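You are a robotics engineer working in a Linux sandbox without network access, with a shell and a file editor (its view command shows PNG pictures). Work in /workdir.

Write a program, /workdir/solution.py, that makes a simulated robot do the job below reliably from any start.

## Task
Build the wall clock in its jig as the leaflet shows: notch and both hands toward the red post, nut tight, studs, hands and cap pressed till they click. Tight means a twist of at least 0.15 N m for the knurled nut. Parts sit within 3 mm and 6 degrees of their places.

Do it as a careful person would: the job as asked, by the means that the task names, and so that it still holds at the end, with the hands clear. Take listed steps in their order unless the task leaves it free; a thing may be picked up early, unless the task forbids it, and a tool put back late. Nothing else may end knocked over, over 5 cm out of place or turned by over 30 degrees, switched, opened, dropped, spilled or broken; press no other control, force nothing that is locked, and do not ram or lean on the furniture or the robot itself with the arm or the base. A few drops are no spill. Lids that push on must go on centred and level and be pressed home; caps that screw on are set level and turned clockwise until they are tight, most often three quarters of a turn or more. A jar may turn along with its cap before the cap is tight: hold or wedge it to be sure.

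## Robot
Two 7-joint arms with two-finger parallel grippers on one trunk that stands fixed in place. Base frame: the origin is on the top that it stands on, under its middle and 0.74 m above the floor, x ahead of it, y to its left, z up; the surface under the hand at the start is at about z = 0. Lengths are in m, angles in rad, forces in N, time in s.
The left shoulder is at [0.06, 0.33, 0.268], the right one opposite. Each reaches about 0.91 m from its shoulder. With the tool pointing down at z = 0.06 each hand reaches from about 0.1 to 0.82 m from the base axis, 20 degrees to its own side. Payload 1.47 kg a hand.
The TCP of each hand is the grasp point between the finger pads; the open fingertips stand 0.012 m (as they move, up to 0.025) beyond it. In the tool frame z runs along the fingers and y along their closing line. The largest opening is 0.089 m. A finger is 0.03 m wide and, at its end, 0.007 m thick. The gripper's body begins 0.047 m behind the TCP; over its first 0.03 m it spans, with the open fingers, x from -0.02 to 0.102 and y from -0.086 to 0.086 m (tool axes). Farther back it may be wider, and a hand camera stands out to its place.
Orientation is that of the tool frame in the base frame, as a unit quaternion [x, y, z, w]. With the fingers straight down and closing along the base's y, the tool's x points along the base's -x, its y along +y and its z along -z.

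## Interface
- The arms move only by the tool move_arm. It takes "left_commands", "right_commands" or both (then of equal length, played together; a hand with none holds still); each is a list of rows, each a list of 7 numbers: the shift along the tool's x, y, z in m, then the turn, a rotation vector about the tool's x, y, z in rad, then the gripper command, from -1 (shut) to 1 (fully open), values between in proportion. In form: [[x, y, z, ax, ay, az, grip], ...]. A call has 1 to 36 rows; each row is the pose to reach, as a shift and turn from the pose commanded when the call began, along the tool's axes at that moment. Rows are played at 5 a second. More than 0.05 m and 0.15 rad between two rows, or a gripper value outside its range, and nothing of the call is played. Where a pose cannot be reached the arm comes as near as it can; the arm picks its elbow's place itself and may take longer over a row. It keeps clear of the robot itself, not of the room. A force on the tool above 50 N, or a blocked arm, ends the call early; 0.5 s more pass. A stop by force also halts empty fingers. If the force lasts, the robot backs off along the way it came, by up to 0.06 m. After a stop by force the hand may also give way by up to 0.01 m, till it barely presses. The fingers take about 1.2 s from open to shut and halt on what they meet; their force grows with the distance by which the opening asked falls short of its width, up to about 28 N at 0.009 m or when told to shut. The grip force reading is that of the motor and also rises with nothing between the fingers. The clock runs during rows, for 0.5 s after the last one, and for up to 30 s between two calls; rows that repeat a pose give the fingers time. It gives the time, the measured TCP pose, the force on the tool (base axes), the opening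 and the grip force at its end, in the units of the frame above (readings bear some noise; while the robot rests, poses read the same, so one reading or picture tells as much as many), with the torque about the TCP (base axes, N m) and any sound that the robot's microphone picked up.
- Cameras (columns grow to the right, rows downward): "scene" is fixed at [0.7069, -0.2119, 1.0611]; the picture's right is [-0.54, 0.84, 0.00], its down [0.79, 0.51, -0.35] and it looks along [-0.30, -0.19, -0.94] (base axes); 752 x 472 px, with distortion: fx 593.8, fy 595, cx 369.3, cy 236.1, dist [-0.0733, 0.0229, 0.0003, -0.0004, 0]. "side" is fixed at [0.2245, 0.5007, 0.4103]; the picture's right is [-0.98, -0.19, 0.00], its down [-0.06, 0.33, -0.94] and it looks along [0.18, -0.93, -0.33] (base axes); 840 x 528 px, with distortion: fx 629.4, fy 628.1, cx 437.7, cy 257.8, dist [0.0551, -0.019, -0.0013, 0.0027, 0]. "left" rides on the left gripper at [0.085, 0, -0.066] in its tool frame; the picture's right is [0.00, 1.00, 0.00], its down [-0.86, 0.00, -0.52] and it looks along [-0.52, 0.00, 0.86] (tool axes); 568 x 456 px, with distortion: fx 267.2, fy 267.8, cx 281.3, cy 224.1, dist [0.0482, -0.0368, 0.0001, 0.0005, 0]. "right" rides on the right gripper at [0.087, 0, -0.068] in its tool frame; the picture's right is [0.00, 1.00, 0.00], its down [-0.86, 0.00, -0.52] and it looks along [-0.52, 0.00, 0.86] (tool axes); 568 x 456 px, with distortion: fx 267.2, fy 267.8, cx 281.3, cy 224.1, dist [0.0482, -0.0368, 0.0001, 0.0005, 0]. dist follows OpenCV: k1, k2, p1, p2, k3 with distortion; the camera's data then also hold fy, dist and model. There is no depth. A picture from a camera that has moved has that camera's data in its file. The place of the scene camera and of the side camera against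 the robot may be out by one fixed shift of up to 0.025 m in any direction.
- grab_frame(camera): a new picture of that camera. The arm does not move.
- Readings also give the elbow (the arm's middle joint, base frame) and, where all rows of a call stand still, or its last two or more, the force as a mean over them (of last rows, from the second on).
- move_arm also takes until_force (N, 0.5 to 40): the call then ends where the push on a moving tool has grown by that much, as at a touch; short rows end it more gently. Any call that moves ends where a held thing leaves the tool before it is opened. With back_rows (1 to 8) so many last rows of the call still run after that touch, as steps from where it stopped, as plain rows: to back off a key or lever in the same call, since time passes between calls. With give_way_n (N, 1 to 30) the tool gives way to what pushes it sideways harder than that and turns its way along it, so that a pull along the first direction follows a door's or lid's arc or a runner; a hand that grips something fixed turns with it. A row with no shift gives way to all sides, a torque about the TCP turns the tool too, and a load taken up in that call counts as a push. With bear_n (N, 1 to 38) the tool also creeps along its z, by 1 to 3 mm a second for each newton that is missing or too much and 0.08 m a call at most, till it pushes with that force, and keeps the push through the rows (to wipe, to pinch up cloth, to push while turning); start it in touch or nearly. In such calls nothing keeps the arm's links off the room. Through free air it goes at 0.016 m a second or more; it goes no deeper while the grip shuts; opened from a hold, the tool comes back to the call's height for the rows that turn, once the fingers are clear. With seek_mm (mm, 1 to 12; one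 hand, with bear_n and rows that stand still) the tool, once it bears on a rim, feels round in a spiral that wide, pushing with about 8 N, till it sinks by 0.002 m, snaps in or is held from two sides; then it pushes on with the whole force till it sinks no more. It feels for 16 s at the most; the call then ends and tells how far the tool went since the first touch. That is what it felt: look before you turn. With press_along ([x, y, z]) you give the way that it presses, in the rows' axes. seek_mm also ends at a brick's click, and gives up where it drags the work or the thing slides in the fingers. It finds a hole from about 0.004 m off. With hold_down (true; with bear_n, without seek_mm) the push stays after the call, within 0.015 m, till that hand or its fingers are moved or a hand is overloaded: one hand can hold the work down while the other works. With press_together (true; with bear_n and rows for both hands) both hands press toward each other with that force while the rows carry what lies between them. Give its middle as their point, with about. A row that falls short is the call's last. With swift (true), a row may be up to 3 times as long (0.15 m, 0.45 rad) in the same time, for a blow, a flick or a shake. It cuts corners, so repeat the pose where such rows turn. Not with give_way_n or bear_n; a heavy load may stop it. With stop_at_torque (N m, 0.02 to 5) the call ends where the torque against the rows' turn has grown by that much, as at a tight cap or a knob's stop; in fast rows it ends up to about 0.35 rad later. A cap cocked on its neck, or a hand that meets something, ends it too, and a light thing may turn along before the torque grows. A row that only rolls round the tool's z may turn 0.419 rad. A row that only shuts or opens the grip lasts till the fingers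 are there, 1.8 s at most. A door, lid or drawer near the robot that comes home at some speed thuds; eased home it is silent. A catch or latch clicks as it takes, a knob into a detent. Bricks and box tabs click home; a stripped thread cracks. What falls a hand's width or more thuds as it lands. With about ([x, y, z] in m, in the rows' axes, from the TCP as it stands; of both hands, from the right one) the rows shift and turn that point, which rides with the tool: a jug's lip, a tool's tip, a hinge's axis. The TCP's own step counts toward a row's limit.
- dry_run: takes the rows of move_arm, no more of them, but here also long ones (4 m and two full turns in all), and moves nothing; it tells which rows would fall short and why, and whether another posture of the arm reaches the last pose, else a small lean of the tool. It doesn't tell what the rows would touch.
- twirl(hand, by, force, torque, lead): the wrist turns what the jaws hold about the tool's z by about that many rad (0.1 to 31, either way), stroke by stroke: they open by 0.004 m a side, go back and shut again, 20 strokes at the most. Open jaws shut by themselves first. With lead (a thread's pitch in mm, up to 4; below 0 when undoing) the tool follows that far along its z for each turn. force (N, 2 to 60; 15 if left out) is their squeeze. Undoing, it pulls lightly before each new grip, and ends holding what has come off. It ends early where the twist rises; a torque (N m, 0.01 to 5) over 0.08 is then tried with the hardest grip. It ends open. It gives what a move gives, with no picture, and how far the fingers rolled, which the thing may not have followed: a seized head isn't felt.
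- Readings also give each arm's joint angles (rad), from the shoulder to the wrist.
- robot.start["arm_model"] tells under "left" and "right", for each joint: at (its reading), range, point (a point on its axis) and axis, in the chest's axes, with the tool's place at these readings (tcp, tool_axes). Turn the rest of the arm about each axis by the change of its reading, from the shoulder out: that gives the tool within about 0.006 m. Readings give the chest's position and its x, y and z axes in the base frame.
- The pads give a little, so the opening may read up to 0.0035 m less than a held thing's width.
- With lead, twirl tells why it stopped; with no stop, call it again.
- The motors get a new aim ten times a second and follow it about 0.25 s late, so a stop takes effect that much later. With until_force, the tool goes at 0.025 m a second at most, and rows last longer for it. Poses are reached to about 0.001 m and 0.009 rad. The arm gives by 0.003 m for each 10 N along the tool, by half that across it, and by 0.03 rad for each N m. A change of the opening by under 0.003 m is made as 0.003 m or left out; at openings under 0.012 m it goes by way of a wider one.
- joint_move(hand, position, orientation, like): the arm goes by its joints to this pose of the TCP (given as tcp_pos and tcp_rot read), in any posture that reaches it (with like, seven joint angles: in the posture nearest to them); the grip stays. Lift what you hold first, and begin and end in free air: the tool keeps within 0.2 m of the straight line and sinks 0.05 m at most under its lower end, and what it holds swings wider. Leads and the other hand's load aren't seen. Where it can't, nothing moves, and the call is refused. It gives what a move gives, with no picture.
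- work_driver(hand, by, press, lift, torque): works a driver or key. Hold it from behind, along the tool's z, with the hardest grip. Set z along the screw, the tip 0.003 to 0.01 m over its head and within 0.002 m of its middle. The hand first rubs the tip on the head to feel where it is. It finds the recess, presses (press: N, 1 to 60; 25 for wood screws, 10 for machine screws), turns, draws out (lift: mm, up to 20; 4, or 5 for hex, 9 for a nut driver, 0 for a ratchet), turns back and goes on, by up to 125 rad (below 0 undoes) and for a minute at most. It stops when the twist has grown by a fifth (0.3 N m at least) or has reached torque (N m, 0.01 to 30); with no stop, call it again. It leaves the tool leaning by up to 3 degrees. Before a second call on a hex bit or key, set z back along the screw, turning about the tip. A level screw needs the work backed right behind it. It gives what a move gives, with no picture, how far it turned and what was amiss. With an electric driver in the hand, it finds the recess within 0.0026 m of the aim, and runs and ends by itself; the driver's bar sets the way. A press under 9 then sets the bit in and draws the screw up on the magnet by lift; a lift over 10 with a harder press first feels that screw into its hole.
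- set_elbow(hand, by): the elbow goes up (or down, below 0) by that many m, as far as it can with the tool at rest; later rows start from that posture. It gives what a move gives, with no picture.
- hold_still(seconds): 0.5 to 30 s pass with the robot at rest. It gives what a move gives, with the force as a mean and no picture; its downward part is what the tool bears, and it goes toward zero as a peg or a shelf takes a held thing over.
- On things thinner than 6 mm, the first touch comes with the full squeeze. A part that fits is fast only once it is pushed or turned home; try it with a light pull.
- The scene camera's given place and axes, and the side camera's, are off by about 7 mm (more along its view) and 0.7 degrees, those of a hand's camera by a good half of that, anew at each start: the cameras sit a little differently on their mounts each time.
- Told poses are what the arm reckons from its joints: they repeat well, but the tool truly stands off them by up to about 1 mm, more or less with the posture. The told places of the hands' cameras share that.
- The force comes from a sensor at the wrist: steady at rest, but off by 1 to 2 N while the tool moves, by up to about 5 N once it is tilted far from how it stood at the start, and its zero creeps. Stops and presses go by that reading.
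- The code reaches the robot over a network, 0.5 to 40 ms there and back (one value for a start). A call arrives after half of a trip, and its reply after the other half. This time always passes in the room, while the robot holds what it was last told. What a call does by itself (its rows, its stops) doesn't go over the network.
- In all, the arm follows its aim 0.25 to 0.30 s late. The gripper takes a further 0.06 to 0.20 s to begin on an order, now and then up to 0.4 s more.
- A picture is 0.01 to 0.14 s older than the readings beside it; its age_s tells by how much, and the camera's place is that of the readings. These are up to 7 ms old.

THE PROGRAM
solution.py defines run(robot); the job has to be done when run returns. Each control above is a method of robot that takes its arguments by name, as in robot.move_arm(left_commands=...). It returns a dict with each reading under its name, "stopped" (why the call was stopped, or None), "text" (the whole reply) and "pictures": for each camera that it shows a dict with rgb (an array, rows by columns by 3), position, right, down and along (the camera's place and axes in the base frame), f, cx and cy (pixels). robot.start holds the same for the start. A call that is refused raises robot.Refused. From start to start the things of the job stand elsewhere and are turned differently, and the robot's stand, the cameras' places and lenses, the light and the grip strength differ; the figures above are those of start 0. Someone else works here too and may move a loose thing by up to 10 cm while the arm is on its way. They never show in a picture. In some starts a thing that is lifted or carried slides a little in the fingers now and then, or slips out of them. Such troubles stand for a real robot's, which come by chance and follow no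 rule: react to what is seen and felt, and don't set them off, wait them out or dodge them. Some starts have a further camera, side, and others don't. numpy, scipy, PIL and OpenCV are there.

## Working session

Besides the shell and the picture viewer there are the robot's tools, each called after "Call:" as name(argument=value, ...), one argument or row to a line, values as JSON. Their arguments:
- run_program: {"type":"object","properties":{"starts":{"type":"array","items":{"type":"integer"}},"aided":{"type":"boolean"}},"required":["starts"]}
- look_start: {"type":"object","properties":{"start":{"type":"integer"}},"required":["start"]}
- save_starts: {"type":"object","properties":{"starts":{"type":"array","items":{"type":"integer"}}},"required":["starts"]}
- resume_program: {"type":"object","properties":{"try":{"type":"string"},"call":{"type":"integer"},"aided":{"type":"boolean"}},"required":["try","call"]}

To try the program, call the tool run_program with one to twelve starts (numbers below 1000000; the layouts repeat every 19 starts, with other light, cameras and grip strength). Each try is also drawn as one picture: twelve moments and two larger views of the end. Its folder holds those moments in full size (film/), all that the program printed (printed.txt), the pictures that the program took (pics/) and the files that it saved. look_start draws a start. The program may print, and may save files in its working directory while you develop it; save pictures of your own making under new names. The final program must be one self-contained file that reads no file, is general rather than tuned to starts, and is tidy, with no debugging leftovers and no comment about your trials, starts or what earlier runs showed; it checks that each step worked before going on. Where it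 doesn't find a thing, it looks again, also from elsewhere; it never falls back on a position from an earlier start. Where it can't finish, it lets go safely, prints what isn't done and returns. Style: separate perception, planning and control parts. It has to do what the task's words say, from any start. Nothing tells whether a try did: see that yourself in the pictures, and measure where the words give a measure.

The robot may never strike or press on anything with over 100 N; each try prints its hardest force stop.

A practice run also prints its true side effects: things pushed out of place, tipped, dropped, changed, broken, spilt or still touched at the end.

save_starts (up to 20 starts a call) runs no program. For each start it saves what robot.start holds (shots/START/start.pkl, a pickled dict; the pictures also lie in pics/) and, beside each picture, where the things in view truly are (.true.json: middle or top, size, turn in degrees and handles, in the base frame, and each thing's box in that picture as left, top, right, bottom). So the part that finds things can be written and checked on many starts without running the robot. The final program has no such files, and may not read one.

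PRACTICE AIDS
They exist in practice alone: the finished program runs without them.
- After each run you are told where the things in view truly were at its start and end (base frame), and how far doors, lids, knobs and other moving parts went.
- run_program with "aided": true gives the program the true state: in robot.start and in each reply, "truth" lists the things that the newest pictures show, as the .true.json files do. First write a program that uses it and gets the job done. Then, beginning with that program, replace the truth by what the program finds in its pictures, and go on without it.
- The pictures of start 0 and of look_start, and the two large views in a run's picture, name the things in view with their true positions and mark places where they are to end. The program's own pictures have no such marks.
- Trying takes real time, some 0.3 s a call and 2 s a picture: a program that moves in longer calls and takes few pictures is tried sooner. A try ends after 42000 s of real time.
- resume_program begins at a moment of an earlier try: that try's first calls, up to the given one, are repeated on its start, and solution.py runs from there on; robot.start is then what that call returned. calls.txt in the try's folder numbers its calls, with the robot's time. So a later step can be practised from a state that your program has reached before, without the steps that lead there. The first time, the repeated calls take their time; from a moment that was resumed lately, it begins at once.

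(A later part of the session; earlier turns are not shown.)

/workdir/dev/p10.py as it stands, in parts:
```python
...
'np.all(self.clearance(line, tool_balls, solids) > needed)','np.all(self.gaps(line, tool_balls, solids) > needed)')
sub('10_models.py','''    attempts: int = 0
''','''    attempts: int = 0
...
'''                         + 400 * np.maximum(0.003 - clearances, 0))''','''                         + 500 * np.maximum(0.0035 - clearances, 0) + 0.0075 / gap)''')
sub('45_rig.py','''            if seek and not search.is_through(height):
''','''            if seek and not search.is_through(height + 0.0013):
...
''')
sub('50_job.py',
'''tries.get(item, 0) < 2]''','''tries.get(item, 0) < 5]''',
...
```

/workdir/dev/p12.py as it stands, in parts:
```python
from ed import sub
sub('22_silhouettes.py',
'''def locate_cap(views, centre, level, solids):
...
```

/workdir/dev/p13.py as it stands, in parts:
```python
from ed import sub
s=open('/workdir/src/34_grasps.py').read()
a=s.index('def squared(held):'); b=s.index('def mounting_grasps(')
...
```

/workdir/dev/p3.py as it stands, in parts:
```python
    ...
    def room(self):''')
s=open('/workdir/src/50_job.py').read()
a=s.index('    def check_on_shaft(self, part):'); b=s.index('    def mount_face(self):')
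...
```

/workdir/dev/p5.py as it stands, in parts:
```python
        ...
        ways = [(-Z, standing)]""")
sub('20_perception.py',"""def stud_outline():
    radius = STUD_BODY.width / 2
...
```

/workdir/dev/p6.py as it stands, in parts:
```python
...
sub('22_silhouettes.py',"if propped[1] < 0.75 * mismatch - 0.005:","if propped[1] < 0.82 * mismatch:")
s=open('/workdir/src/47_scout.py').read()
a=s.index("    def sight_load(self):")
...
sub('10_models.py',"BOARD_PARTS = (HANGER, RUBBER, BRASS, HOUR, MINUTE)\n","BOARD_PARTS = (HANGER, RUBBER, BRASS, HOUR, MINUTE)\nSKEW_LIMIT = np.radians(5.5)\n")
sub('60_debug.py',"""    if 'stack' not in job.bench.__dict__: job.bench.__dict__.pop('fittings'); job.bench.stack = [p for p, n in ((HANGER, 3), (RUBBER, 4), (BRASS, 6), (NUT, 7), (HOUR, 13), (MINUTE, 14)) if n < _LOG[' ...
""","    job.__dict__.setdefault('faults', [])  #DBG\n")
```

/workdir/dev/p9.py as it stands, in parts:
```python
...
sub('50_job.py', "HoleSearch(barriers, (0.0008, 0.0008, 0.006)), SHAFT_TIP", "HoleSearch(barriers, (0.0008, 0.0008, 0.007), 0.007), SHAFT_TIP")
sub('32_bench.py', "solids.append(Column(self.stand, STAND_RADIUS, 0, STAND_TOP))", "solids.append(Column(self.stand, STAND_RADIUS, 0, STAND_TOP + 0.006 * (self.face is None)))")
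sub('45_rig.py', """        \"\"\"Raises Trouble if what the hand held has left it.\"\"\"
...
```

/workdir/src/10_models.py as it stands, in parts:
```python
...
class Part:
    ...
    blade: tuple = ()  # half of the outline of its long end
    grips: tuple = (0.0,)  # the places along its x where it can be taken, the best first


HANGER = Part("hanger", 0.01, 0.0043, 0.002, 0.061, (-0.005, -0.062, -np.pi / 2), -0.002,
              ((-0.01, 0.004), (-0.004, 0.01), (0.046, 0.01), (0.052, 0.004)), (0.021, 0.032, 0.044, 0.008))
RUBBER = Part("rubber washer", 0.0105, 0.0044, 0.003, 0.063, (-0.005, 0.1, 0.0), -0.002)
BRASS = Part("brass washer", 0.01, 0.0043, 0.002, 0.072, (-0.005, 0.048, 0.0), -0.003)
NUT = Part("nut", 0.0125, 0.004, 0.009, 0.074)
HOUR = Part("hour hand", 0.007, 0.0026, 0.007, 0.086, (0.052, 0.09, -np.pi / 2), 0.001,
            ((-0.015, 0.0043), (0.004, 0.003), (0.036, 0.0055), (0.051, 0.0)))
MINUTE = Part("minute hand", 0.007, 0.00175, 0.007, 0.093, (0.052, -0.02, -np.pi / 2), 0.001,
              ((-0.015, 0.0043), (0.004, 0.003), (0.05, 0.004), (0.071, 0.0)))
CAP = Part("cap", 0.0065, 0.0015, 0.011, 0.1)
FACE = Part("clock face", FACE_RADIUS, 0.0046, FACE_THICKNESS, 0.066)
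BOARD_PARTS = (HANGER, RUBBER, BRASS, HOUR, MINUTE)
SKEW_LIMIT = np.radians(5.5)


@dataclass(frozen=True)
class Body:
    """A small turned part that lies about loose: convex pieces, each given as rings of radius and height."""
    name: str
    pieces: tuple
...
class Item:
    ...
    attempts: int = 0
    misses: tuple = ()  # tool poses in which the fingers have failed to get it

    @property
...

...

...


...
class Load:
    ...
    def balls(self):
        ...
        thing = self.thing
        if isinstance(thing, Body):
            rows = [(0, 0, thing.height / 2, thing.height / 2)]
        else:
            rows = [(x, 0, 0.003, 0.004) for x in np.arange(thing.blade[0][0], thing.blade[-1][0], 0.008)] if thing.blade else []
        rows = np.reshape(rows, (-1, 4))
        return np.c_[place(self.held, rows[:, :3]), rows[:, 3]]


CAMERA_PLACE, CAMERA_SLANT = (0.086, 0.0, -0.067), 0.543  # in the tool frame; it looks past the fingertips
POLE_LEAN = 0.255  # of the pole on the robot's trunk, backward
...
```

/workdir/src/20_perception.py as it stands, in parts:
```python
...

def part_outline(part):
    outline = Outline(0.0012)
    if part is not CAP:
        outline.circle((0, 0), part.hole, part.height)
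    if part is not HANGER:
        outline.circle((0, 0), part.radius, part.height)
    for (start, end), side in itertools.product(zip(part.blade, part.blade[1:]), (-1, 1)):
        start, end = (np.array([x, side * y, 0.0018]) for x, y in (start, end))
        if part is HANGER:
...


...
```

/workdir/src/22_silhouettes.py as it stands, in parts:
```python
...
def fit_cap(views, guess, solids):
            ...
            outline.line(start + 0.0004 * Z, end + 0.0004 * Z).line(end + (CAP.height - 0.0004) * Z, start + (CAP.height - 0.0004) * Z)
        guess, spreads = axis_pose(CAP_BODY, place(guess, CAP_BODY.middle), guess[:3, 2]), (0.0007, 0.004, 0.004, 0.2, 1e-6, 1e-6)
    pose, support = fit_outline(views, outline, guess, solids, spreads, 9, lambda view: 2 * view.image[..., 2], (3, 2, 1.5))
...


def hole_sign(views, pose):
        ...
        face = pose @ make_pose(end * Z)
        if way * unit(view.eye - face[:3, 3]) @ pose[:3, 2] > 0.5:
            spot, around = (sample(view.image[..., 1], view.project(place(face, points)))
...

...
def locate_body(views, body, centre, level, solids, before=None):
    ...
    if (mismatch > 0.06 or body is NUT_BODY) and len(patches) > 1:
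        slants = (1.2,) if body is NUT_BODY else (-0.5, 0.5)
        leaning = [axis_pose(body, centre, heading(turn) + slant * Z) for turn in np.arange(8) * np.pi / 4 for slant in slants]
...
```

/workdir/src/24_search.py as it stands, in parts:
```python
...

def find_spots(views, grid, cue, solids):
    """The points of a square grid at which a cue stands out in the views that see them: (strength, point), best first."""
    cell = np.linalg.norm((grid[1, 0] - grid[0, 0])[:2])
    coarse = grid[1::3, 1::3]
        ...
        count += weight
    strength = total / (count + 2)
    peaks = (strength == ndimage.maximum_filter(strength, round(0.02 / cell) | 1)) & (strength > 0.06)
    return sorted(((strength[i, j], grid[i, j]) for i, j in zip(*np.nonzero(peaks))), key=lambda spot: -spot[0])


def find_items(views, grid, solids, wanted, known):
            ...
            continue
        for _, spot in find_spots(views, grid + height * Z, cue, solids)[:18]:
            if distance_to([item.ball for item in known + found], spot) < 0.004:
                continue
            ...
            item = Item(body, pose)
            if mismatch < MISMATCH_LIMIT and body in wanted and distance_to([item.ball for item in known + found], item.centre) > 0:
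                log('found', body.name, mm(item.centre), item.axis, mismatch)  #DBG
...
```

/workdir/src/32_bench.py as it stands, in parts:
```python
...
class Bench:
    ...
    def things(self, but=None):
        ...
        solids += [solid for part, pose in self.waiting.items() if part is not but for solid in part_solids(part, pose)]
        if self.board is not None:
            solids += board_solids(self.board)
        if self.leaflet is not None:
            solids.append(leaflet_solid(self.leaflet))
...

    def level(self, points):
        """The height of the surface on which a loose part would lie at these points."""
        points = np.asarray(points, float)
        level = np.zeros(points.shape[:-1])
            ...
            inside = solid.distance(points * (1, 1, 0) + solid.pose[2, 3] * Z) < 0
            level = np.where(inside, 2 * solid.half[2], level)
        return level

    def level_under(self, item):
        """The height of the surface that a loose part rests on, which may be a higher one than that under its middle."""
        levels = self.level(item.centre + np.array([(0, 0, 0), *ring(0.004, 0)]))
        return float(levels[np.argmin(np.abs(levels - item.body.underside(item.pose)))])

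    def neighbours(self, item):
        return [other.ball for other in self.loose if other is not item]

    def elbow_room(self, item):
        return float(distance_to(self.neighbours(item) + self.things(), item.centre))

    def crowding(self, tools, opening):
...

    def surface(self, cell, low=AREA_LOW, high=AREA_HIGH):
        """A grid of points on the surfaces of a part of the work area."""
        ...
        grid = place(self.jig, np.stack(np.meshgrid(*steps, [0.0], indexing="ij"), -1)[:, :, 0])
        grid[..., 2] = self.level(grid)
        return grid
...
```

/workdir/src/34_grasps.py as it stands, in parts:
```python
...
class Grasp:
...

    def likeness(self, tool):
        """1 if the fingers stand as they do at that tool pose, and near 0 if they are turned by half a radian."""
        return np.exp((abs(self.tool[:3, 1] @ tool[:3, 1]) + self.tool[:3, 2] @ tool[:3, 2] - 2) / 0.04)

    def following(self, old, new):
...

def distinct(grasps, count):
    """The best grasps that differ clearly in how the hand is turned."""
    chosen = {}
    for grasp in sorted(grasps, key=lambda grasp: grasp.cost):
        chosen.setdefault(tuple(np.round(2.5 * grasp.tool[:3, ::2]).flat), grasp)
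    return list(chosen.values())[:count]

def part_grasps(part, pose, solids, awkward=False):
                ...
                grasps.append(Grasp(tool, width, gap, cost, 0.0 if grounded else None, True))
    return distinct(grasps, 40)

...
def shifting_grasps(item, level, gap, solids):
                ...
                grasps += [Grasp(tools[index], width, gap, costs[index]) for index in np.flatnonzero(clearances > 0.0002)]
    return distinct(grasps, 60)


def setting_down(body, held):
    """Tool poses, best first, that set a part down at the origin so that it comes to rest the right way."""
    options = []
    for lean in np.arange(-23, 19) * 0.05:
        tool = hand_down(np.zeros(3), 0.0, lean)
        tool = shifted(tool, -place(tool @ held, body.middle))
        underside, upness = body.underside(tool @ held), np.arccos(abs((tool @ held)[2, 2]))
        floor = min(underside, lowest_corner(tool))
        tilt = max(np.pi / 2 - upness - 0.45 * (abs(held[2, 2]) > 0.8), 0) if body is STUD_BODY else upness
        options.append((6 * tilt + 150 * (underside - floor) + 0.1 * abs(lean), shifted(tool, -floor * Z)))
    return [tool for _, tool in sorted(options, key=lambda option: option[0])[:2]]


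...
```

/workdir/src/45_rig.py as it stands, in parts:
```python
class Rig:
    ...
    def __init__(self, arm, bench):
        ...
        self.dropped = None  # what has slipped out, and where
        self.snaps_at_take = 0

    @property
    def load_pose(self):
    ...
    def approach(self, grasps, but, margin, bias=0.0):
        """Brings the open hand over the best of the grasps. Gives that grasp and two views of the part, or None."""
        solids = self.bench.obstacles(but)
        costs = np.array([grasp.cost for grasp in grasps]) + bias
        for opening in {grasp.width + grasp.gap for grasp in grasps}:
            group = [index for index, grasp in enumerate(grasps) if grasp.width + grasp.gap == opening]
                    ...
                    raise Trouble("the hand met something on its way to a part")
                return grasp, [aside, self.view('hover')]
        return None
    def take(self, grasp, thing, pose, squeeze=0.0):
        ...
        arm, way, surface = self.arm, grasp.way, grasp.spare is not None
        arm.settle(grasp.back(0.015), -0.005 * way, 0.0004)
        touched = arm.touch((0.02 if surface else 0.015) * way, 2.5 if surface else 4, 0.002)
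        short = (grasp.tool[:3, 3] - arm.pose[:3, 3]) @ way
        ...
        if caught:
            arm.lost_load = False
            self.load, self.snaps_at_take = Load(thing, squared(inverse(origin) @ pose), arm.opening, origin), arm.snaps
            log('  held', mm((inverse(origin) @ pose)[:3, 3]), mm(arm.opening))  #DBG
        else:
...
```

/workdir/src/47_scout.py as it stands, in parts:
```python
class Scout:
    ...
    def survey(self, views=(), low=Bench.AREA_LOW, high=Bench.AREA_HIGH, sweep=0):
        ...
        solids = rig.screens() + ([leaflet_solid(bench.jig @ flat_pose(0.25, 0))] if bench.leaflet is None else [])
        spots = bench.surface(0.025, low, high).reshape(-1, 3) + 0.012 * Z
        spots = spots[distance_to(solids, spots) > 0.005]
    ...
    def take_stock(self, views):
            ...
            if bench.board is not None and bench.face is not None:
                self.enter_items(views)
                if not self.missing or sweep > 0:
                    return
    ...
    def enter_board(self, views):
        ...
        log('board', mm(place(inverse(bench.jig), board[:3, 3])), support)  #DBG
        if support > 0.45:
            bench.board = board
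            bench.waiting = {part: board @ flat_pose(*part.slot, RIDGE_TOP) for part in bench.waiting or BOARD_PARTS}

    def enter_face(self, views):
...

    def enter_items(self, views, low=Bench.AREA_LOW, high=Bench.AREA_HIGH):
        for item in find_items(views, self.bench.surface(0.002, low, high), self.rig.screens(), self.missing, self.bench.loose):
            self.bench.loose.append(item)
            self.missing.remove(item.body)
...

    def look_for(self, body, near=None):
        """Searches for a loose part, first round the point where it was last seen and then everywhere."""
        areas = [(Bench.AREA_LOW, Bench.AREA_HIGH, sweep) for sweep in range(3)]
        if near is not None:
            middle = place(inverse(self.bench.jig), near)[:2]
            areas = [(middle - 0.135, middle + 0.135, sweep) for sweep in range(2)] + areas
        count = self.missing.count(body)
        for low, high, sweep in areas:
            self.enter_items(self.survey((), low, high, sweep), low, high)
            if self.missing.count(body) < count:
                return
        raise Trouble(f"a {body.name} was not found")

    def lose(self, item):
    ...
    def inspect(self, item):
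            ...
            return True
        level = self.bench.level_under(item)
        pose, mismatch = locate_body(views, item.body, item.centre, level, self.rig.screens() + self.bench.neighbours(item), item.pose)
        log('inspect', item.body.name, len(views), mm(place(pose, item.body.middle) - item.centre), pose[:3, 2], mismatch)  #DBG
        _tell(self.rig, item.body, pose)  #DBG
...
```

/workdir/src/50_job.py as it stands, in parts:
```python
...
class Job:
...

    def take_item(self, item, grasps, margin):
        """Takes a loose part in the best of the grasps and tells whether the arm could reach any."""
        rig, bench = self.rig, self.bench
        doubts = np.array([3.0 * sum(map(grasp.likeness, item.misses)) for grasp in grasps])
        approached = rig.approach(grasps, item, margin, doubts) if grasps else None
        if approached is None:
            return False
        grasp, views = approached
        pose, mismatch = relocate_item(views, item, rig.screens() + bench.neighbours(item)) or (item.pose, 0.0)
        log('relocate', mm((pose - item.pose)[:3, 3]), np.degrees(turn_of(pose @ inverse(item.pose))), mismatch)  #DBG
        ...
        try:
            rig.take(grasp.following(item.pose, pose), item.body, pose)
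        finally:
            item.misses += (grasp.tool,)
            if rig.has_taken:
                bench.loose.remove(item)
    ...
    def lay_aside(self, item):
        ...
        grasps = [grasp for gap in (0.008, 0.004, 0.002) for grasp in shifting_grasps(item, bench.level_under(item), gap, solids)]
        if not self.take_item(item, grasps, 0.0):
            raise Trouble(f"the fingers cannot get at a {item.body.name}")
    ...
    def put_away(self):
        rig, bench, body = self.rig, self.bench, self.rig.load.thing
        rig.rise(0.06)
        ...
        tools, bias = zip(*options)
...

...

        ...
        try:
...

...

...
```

```bash
cd /workdir/dev && cat > p14.py <<'EOF'
from ed import sub
# grasps
sub('34_grasps.py','''def distinct(grasps, count):
    """The best grasps that differ clearly in how the hand is turned."""
    chosen = {}
    for grasp in sorted(grasps, key=lambda grasp: grasp.cost):
        chosen.setdefault(tuple(np.round(2.5 * grasp.tool[:3, ::2]).flat), grasp)
''','''def distinct(grasps, count, step):
    """The best grasps that differ by about this step in how the hand is turned."""
    chosen = {}
    for grasp in sorted(grasps, key=lambda grasp: grasp.cost):
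        chosen.setdefault(tuple(np.round(grasp.tool[:3, ::2] / step).flat), grasp)
''','distinct(grasps, 40)','distinct(grasps, 70, 0.4) if awkward else distinct(grasps, 14, 0.1)','distinct(grasps, 60)','distinct(grasps, 60, 0.4)',
'''def setting_down(body, held):
    """Tool poses, best first, that set a part down at the origin so that it comes to rest the right way."""
''','''def setting_down(thing, held):
    """The best two ways, each a cost and a tool pose, to set a part down at the origin so that it comes to rest the right way."""
''',
'''        tool = shifted(tool, -place(tool @ held, body.middle))
        underside, upness = body.underside(tool @ held), np.arccos(abs((tool @ held)[2, 2]))
        floor = min(underside, lowest_corner(tool))
        tilt = max(np.pi / 2 - upness - 0.45 * (abs(held[2, 2]) > 0.8), 0) if body is STUD_BODY else upness
        options.append((6 * tilt + 150 * (underside - floor) + 0.1 * abs(lean), shifted(tool, -floor * Z)))
    return [tool for _, tool in sorted(options, key=lambda option: option[0])[:2]]
''','''        tool = shifted(tool, -place(tool @ held, thing.middle))
        underside, tilt = thing.underside(tool @ held), np.arccos(np.clip((tool @ held)[2, 2], -1, 1))
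        floor = min(underside, lowest_corner(tool))
        if thing is STUD_BODY:
            tilt = max(abs(np.pi / 2 - tilt) - 0.45 * (abs(held[2, 2]) > 0.8), 0)
        elif thing not in (CAP_BODY, HOUR, MINUTE):
            tilt = min(tilt, np.pi - tilt)
        options.append((6 * tilt + 150 * (underside - floor) + 0.1 * abs(lean), shifted(tool, -floor * Z)))
    return sorted(options, key=lambda option: option[0])[:2]


def righting_costs(grasps, thing, pose):
    """For each grasp of a part that lies at the pose, how hard it would be to set it down the right way."""
    return np.array([setting_down(thing, squared(inverse(grasp.tool) @ pose))[0][0] for grasp in grasps])
''',
'''    for lean in np.arange(-23, 19) * 0.05:
''','''    for lean in np.arange(-23, 17) * 0.05:
''')
# models
sub('10_models.py','''    grips: tuple = (0.0,)  # the places along its x where it can be taken, the best first
''','''    grips: tuple = (0.0,)  # the places along its x where it can be taken, the best first

    @property
    def middle(self):
        return np.array([np.mean([x for x, _ in self.blade]) if self.blade else 0.0, 0.0, self.height / 2])

    @property
    def corners(self):
        hub = [self.radius * heading(angle) + z * Z for angle in np.arange(12) * np.pi / 6 for z in (0, self.height)]
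        return np.array(hub + [(x, side * y, z) for x, y in self.blade for side in (-1, 1) for z in (0, 0.002)])

    def underside(self, pose):
        return place(pose, self.corners)[:, 2].min()

    def margin(self, x, y):
        """About how far points in its plane lie outside its outline."""
        margin = np.hypot(x, y) - self.radius
        if not self.blade:
            return margin
        xs, ys = zip(*self.blade)
        return np.minimum(margin, np.max([np.abs(y) - np.interp(x, xs, ys), xs[0] - x, x - xs[-1]], 0))
''')
sub('20_perception.py','''def part_outline(part):
    outline = Outline(0.0012)
    if part is not CAP:
        outline.circle((0, 0), part.hole, part.height)
    if part is not HANGER:
        outline.circle((0, 0), part.radius, part.height)
''','''def part_outline(part, overturned=False):
    outline, top = Outline(0.0012), 0.0 if overturned else part.height
    if part is not CAP:
        outline.circle((0, 0), part.hole, top)
    if part is not HANGER:
        outline.circle((0, 0), part.radius, top)
''','np.array([x, side * y, 0.0018])','np.array([x, side * y, min(top, 0.0018)])')
sub('22_silhouettes.py','''@ pose[:3, 2] > 0.5:''','''@ pose[:3, 2] > 0.35:''','(0.0007, 0.004, 0.004, 0.2, 1e-6, 1e-6)','(0.0002, 0.004, 0.004, 0.2, 1e-6, 1e-6)',
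'slants = (1.2,) if body is NUT_BODY','slants = (1.2, 0.0) if body is NUT_BODY')
sub('24_search.py','''def find_spots(views, grid, cue, solids):
    """The points of a square grid at which a cue stands out in the views that see them: (strength, point), best first."""
    cell''','''def odd_cue(colours, seen, cell):
    """How much a spot differs in hue from the surface round it, or how much brighter or darker it is."""
    filled = np.where(seen[..., None], colours, np.median(colours[seen], 0) if seen.any() else 0)
    ground = cv2.medianBlur(filled.astype(np.uint8), round(0.05 / cell) | 1)
    red, green, blue = np.moveaxis(np.log((colours + 10) / (ground + 10.0)), -1, 0)
    return np.clip(np.max([np.hypot(red - green, blue - green) / 0.25 - 0.3, green / 0.3 - 0.6, -green / 0.5 - 1.6], 0), 0, 1)


def cue_map(views, grid, cue, solids):
    """A cue at the points of a square grid, averaged over the views that see them."""
    cell''',
'''    strength = total / (count + 2)
    peaks = (strength == ndimage.maximum_filter(strength, round(0.02 / cell) | 1)) & (strength > 0.06)
    return sorted(((strength[i, j], grid[i, j]) for i, j in zip(*np.nonzero(peaks))), key=lambda spot: -spot[0])
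''','''    return total / (count + 2)


def peaks(strength, least):
    """The places of the peaks of a map, the highest first."""
    places = np.argwhere((strength == ndimage.maximum_filter(strength, 11)) & (strength > least))
    return sorted(map(tuple, places), key=lambda index: -strength[index])


def match_part(views, grid, solids, part):
    """The poses on the surface of a grid at which a flat part's shape stands out, the best first."""
    oddness = cue_map(views, grid + 0.003 * Z, odd_cue, solids)
    down, across = (grid[1, 0] - grid[0, 0]) * (1, 1, 0), (grid[0, 1] - grid[0, 0]) * (1, 1, 0)
    steps = np.arange(-int(0.06 / np.linalg.norm(down)), int(0.06 / np.linalg.norm(down)) + 1)
    offsets = steps[:, None, None] * down + steps[:, None] * across
    yaws, scores = np.radians(np.arange(0, 360, 6)) if part.blade else [0.0], []
    for yaw in yaws:
        x, y, _ = np.moveaxis(place(flat_pose(*part.middle[:2], -yaw), offsets), -1, 0)
        inside, around = (part.margin(x, y) < 0) & (np.hypot(x, y) > part.hole), np.abs(part.margin(x, y) - 0.005) < 0.002
        scores.append(cv2.filter2D(oddness, -1, inside / inside.sum() - around / around.sum(), borderType=cv2.BORDER_CONSTANT))
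    best, turns = np.max(scores, 0), np.argmax(scores, 0)
    _LOG['odd'] = (oddness, best); log('match', np.round([best[index] for index in peaks(best, 0.1)[:5]], 2))  #DBG
    return [flat_pose(*grid[index][:2], yaws[turns[index]], grid[index][2]) @ flat_pose(-part.middle[0], 0) for index in peaks(best, 0.2)]


def locate_part(views, guess, solids, part):
    """The pose of a flat part that may lean, or lie end for end or overturned, and the share of its edges that was found."""
    spreads = (0.004, 0.004, 0.005, 0.05 if part.blade else 0.15, 0.15, 0.1 if part.blade else 1e-6)
    guesses = [guess, guess @ flat_pose(2 * part.middle[0], 0, np.pi)] if part is HANGER else [guess]
    guesses += [guess @ make_pose(part.height * Z, np.pi * X)] * (part in (HOUR, MINUTE))
    fits = [best_fit(views, part_outline(part, trial[2, 2] < 0), [trial], spreads, solids) for trial in guesses]
    log('fits', [round(fit[1], 2) for fit in fits])  #DBG
    return max(fits, key=lambda fit: fit[1])
''',
'''        for _, spot in find_spots(views, grid + height * Z, cue, solids)[:18]:
''','''        for index in peaks(cue_map(views, grid + height * Z, cue, solids), 0.06)[:18]:
            spot = grid[index] + height * Z
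''',
'''distance_to([item.ball for item in known + found], item.centre) > 0:''','''distance_to(solids + [item.ball for item in known + found], item.centre) > 0:''')
sub('32_bench.py','''        if self.board is not None:
            solids += board_solids(self.board)
''','''        if self.board is not None and self.board is not but:
            solids += board_solids(self.board)
''',
'''    def level(self, points):
        """The height of the surface on which a loose part would lie at these points."""
''','''    def level(self, points, under_face=False):
        """The height of the surface on which a loose part would lie at these points."""
''',
'''            level = np.where(inside, 2 * solid.half[2], level)
        return level
''','''            level = np.where(inside, 2 * solid.half[2], level)
        if self.dial is None or under_face:
            return level
        return np.where(np.linalg.norm((points - self.dial[:3, 3])[..., :2], axis=-1) < FACE_RADIUS, self.dial[2, 3], level)

    def resting(self, part, pose):
        """The measured pose of a flat part, made level if it nearly is, and brought down onto what bears it."""
        if pose[2, 2] > np.cos(0.06 if part.blade else 0.12):
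            pose = flat_pose(*pose[:2, 3], yaw_of(pose), place(pose, part.middle)[2] - part.height / 2)
        gap = distance_to(self.room()[:1] + self.things(part), place(pose, part.corners)).min()
        return shifted(pose, -np.clip(gap, -0.003, 0.003) * Z)
''',
'''        levels = self.level(item.centre + np.array([(0, 0, 0), *ring(0.004, 0)]))
''','''        points = item.centre + np.array([(0, 0, 0), *ring(0.004, 0)])
        levels = np.r_[self.level(points), self.level(points, under_face=True)]
''',
'def surface(self, cell, low=AREA_LOW, high=AREA_HIGH):','def surface(self, cell, low=AREA_LOW, high=AREA_HIGH, under_face=False):',
'grid[..., 2] = self.level(grid)','grid[..., 2] = self.level(grid, under_face)')
sub('47_scout.py',
'''        spots = bench.surface(0.025, low, high).reshape''','''        spots = bench.surface(0.025, low, high, sweep == 2).reshape''',
'''                self.enter_items(views)
''','''                self.enter_items(views, bench.surface(0.002))
''',
'''        if support > 0.45:
            bench.board = board
            bench.waiting = {part: board @ flat_pose(*part.slot, RIDGE_TOP) for part in bench.waiting or BOARD_PARTS}
''','''        if support > 0.45 and bench.board is None:
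            bench.board, bench.waiting = board, {part: board @ flat_pose(*part.slot, RIDGE_TOP) for part in BOARD_PARTS}
        elif support > 0.45:
            slab, shift = board_solids(bench.board)[0], board @ inverse(bench.board)
            bench.waiting = {part: shift @ pose if slab.distance(pose[:3, 3]) < 0.01 else pose for part, pose in bench.waiting.items()}
            bench.board = board
''',
'''    def enter_items(self, views, low=Bench.AREA_LOW, high=Bench.AREA_HIGH):
        for item in find_items(views, self.bench.surface(0.002, low, high), self.rig.screens(), self.missing, self.bench.loose):
''','''    def enter_items(self, views, grid):
        for item in find_items(views, grid, self.rig.screens(), self.missing, self.bench.loose):
''',
'''    def look_for(self, body, near=None):
        """Searches for a loose part, first round the point where it was last seen and then everywhere."""
''','''    def enter_part(self, views, grid, part):
        """Looks closely at the spots at which the views may show a flat part."""
        bench = self.bench
        solids = self.rig.screens(bench.board) + [item.ball for item in bench.loose]
        for guess in match_part(views, grid, solids, part)[:3]:
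            middle = place(guess, part.middle)
            views, corner = self.rig.look_twice(middle, 0.17, (1.25, 1.05), name='stray'), place(inverse(bench.jig), middle)[:2] - 0.06
            closer = match_part(views, bench.surface(0.001, corner, corner + 0.12, middle[2] < POST_TOP), solids, part)
            pose, support = locate_part(views, (closer + [guess])[0], self.rig.screens(), part)
            log('stray', part.name, mm(place(inverse(bench.jig), pose[:3, 3])), pose[:3, 2], support)  #DBG
            _tell(self.rig, part, pose)  #DBG
            if support > 0.55 and len(views) == 2:
                bench.waiting[part] = bench.resting(part, pose)
                return

    def look_for(self, thing, near=None):
        """Searches for a loose or a flat part, first round the point where it was last seen and then everywhere."""
''',
'''for sweep in range(2)] + areas
        count = self.missing.count(body)
        for low, high, sweep in areas:
            self.enter_items(self.survey((), low, high, sweep), low, high)
            if self.missing.count(body) < count:
                return
        raise Trouble(f"a {body.name} was not found")
''','''for sweep in range(3)] + areas
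        count = self.missing.count(thing)
        for low, high, sweep in areas:
            views, grid = self.survey((), low, high, sweep), self.bench.surface(0.002, low, high, sweep == 2)
            if isinstance(thing, Body):
                self.enter_items(views, grid)
            else:
                self.enter_part(views, grid, thing)
            if self.missing.count(thing) < count or thing in self.bench.waiting:
                return
        raise Trouble(f"a {thing.name} was not found")

    def track(self, part):
        """Finds a flat part that is not where it was: the whole board may have been moved, or the part alone."""
        last = self.bench.waiting[part][:3, 3]
        self.enter_board(self.survey())
        if np.linalg.norm(self.bench.waiting[part][:3, 3] - last) < 0.004:
            del self.bench.waiting[part]
            self.look_for(part, last)
''',
'''        level = self.bench.level_under(item)
        pose, mismatch = locate_body(views, item.body, item.centre, level, self.rig.screens() + self.bench.neighbours(item), item.pose)
''','''        level, solids = self.bench.level_under(item), self.rig.screens() + self.bench.neighbours(item)
        pose, mismatch = locate_body(views, item.body, item.centre, level, solids, item.pose)
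        if item.body is CAP_BODY and abs(pose[2, 2]) < 0.7:  # its hole shows only from the end
            azimuths = np.arctan2(pose[1, 2], pose[0, 2]) + np.add.outer((0, np.pi), (0, -0.3, 0.3)).ravel()
            views += filter(None, [self.rig.look_at(item.centre, 0.15, azimuths, (0.8,), name='inspect')])
            pose, mismatch = locate_cap(views, item.centre, level, solids)
''')
s=open('/workdir/src/50_job.py').read()
a=s.index('    def take_part(self, part):'); b=s.index('    def shaft_chains(')
s=s[:a]+'''    def take_part(self, part):
        """Gets a flat part into the hand, and tells whether it can be mounted in that grasp."""
        rig, bench = self.rig, self.bench
        if part not in bench.waiting:
            self.scout.look_for(part)
        guess = bench.waiting[part]
        astray = np.abs(guess - bench.board @ flat_pose(*part.slot, RIDGE_TOP))[:3, 3].max() > 0.003
        grasps = part_grasps(part, guess, bench.obstacles(part), astray)
        later = np.array([min(rig.rate(self.shaft_chains(part, inverse(grasp.tool) @ guess)[::3], 0.0, grasp.width)[0]) for grasp in grasps])
        costs = np.minimum(later, 20 + righting_costs(grasps, part, guess) if astray else np.inf)
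        approached = rig.approach(grasps, part, -0.001, costs + self.doubts(grasps, part))
        if approached is None:
            raise Trouble(f"the arm found no way to the {part.name}")
        index, views = approached
        spreads = (0.003, 0.003, 0.001, 1e-6, 1e-6, 0.04 if part.blade else 1e-6)
        pose, support = fit_outline(views, part_outline(part, guess[2, 2] < 0), guess, (), spreads, 7)
        log('part', part.name, mm(place(inverse(guess), pose[:3, 3])), np.degrees(yaw_of(inverse(guess) @ pose)), support, 'lean', np.degrees(np.arccos(-grasps[index].tool[2, 2])), 'cost', grasps[index].cost, later[index])  #DBG
        _tell(rig, part, pose)  #DBG
        if support < (0.4 if astray else 0.5):
            rig.rise(guess[2, 3] + 0.08)
            self.scout.track(part)
            raise Trouble(f"the {part.name} has moved")
        if bench.dial is None:
            self.scout.align_scene_camera()
        try:
            rig.take(grasps[index].following(guess, pose), part, pose, squeeze=0.0185 if part is RUBBER else 0.0)
        finally:
            if rig.has_taken:
                del bench.waiting[part]
        rig.rise(max(0.07, guess[2, 3] + 0.045))
        return np.isfinite(later[index])

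'''+s[b:]
open('/workdir/src/50_job.py','w').write(s)
sub('45_rig.py','Gives that grasp and two views of the part, or None.','Gives its index and two views of the part, or None.',
'return grasp, [aside,','return index, [aside,',
'''        self.snaps_at_take = 0
''','''        self.snaps_at_take = 0
        self.misses = []  # the grasps in which the fingers have failed to get a thing
''',
'''        arm.settle(grasp.back(0.015), -0.005 * way, 0.0004)
''','''        self.misses.append(grasp)
        arm.settle(grasp.back(0.015), -0.005 * way, 0.0004)
''','''            arm.lost_load = False
            self.load, self.snaps_at_take''','''            arm.lost_load = False
            self.misses.pop()
            self.load, self.snaps_at_take''',
'''        costs = np.array([grasp.cost for grasp in grasps]) + bias
''','''        costs = np.array([grasp.cost + 3 * sum(map(grasp.likeness, self.misses)) for grasp in grasps]) + bias
''')
sub('34_grasps.py','''    def likeness(self, tool):
        """1 if the fingers stand as they do at that tool pose, and near 0 if they are turned by half a radian."""
        return np.exp((abs(self.tool[:3, 1] @ tool[:3, 1]) + self.tool[:3, 2] @ tool[:3, 2] - 2) / 0.04)
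''','''    def likeness(self, other):
        """1 if the fingers stand as they do in the other grasp; near 0 if they are elsewhere or turned by half a radian."""
        step = inverse(self.tool) @ other.tool
        return np.exp((abs(step[1, 1]) + step[2, 2] - 2) / 0.04 - (np.linalg.norm(step[:3, 3]) / 0.02) ** 2)
''')
sub('10_models.py','''    misses: tuple = ()  # tool poses in which the fingers have failed to get it
''','')
sub('50_job.py',' + self.doubts(grasps, part)','',
'''    def take_item(self, item, grasps, margin):''','''    def take_item(self, item, grasps, margin, bias=0.0):''',
'''        doubts = np.array([3.0 * sum(map(grasp.likeness, item.misses)) for grasp in grasps])
        approached = rig.approach(grasps, item, margin, doubts) if grasps else None
''','''        approached = rig.approach(grasps, item, margin, bias)
''','''        grasp, views = approached
        pose, mismatch''','''        index, views = approached
        pose, mismatch''','rig.take(grasp.following(item.pose, pose), item.body, pose)','rig.take(grasps[index].following(item.pose, pose), item.body, pose)',
'''            item.misses += (grasp.tool,)
''','',
'if not self.take_item(item, grasps, 0.0):','if not self.take_item(item, grasps, 0.0, 0.6 * righting_costs(grasps, item.body, item.pose)):',
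'''        rig, bench, body = self.rig, self.bench, self.rig.load.thing
        rig.rise(0.06)
''','''        """Sets what the hand holds down at an open spot, turned toward the way in which it can be mounted."""
        rig, bench, thing, held = self.rig, self.bench, self.rig.load.thing, self.rig.load.held
        rig.rise(0.06)
''',
'''                   for rank, tool in enumerate(setting_down(body, rig.load.held))]
        tools, bias = zip(*options)
        later = rig.rate([regrasp(body, tool @ rig.load.held).chain() for tool in tools], 0.0, body.width + 0.011)[0]
        pose = rig.set_down(tools, bias=np.minimum(later, 12) + bias)
        bench.loose.append(Item(body, pose))
''','''                   for rank, (_, tool) in enumerate(ways)]
        tools, bias = map(np.array, zip(*options))
        if isinstance(thing, Body):
            later = rig.rate([regrasp(thing, tool @ held).chain() for tool in tools], 0.0, thing.width + 0.011)[0]
            bench.loose.append(Item(thing, rig.set_down(tools, bias=np.minimum(later, 12) + bias)))
        else:
            pose = rig.set_down(tools, bias=bias)
            rig.rise(0.06)
            self.scout.look_for(thing, pose[:3, 3])
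''',
'''        options = [(flat_pose(*spot[:2], yaw) @ tool''','''        ways = setting_down(thing, held)
        options = [(flat_pose(*spot[:2], yaw) @ tool''',
'''key=lambda item: -item.attempts + bench.elbow_room(item))''','''key=bench.readiness)''',
'''            else:
                self.take_part(part)
''','''            elif not self.take_part(part):
                self.put_away()
                raise Trouble(f"the {part.name} had to be turned first")
''',
'''            if isinstance(thing, Body):
                self.scout.missing.append(thing)
                self.scout.look_for(thing, point)
        if rig.load is not None and isinstance(rig.load.thing, Body):
            self.put_away()
        elif rig.load is not None:
            part, origin = rig.load.thing, rig.load.origin
            self.bench.waiting[part] = rig.set_down([origin])
''','''            self.scout.missing += [thing] * isinstance(thing, Body)
            if thing is not FACE:
                self.scout.look_for(thing, point)
        if rig.load is not None and isinstance(rig.load.thing, Body):
            self.put_away()
        elif rig.load is not None:
            part, pose = rig.load.thing, rig.set_down([rig.load.origin])
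            if part is not FACE:
                self.bench.waiting[part] = pose
''')
sub('32_bench.py','''    def elbow_room(self, item):
        return float(distance_to(self.neighbours(item) + self.things(), item.centre))
''','''    def readiness(self, item):
        """Parts that lie on the face are to be taken first, then those that have been tried least and have most room."""
        return (item.centre[2] > POST_TOP) * 2.5 - item.attempts + float(distance_to(self.neighbours(item) + self.things(), item.centre))
''')
sub('60_debug.py',"    job.__dict__.setdefault('faults', [])  #DBG\n","    job.__dict__.setdefault('faults', []); job.rig.__dict__.setdefault('misses', [])  #DBG\n")
EOF
python3 p14.py && cd .. && python3 dev/build.py lib && cd dev && cat > t51.py <<'EOF'
from dv import *
from off import Fake
import time
sol.log=print
R='/workdir/runs/036_start31/'
job=sol._restore(Fake(12),R+'state_03.pk'); b=job.bench; rig=job.rig; del b.waiting[HANGER]
vs=[load(R+f,rig.mount) for f in ('0134_dropped.pkl','0137_dropped.pkl')]
t=[t for t in vs[0].d['truth'] if t['name']=='steel hanger'][0]; print(t)
m=place(inverse(b.jig),t['centre'])[:2]
solids=rig.screens(b.board)+[i.ball for i in b.loose]
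t0=time.time(); gs=match_part(vs,b.surface(.002,m-.135,m+.135),solids,HANGER); print(time.time()-t0)
ims=[cv2.resize((np.clip(x,0,1)*255).astype(np.uint8),None,fx=3,fy=3)[...,None].repeat(3,2) for x in sol._LOG['odd']]
c=place(inverse(b.jig),place(gs[0],HANGER.middle))[:2]-.06
t0=time.time(); gs=match_part(vs,b.surface(.001,c,c+.12),solids,HANGER); print(time.time()-t0)
ims+=[cv2.resize((np.clip(sol._LOG['odd'][0],0,1)*255).astype(np.uint8),None,fx=3,fy=3)[...,None].repeat(3,2)]
p,s=locate_part(vs,gs[0],rig.screens(),HANGER); print(mm(place(p,HANGER.middle)),np.degrees(yaw_of(p)),p[:3,2],s, mm(place(b.resting(HANGER,p),HANGER.middle)))
fit_outline(vs,part_outline(HANGER),p,rig.screens(),[1e-6]*6)
ims+=[draw(e,p,sc=4) for e in sol._LOG['edges'][0]]
mont(ims,5,'out')
for g in part_grasps(HANGER,b.resting(HANGER,p),b.obstacles(),True)[:5]: print(g.cost,np.arccos(-g.tool[2,2]),g.gap,g.spare,mm(place(inverse(p),place(g.tool,TIP*Z))))
EOF
python3 t51.py
```

```text
{'name': 'steel hanger', 'centre': [0.3, -0.158, 0.02], 'size': [0.02, 0.062, 0.002], 'yaw': 68.0, 'tilt': 10, 'foot_top_z': [0.014, 0.027]}
match [0.86 0.11 0.11 0.11]
0.13422012329101562
match [0.87]
0.15276098251342773
fits [1.0, 0.72]
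[ 299.73 -158.18   20.51] 159.13107064616116 [ 0.1094 -0.1512  0.9824] 0.9962406015037594 [ 299.73 -158.18   20.25]
0.29927044863921703 0.0 0.012 None [20.49  0.33 -2.2 ]
0.29927044863922725 1.4901161193847656e-08 0.012 None [20.49  0.33 -2.2 ]
2.386373704350327 0.9 0.012 None [12.2  -0.86 10.96]
2.386373704350337 0.9000000000000002 0.012 None [32.46 -0.86  7.73]
2.6585076134871906 1.15 0.012 None [14.   -1.05 12.63]
```

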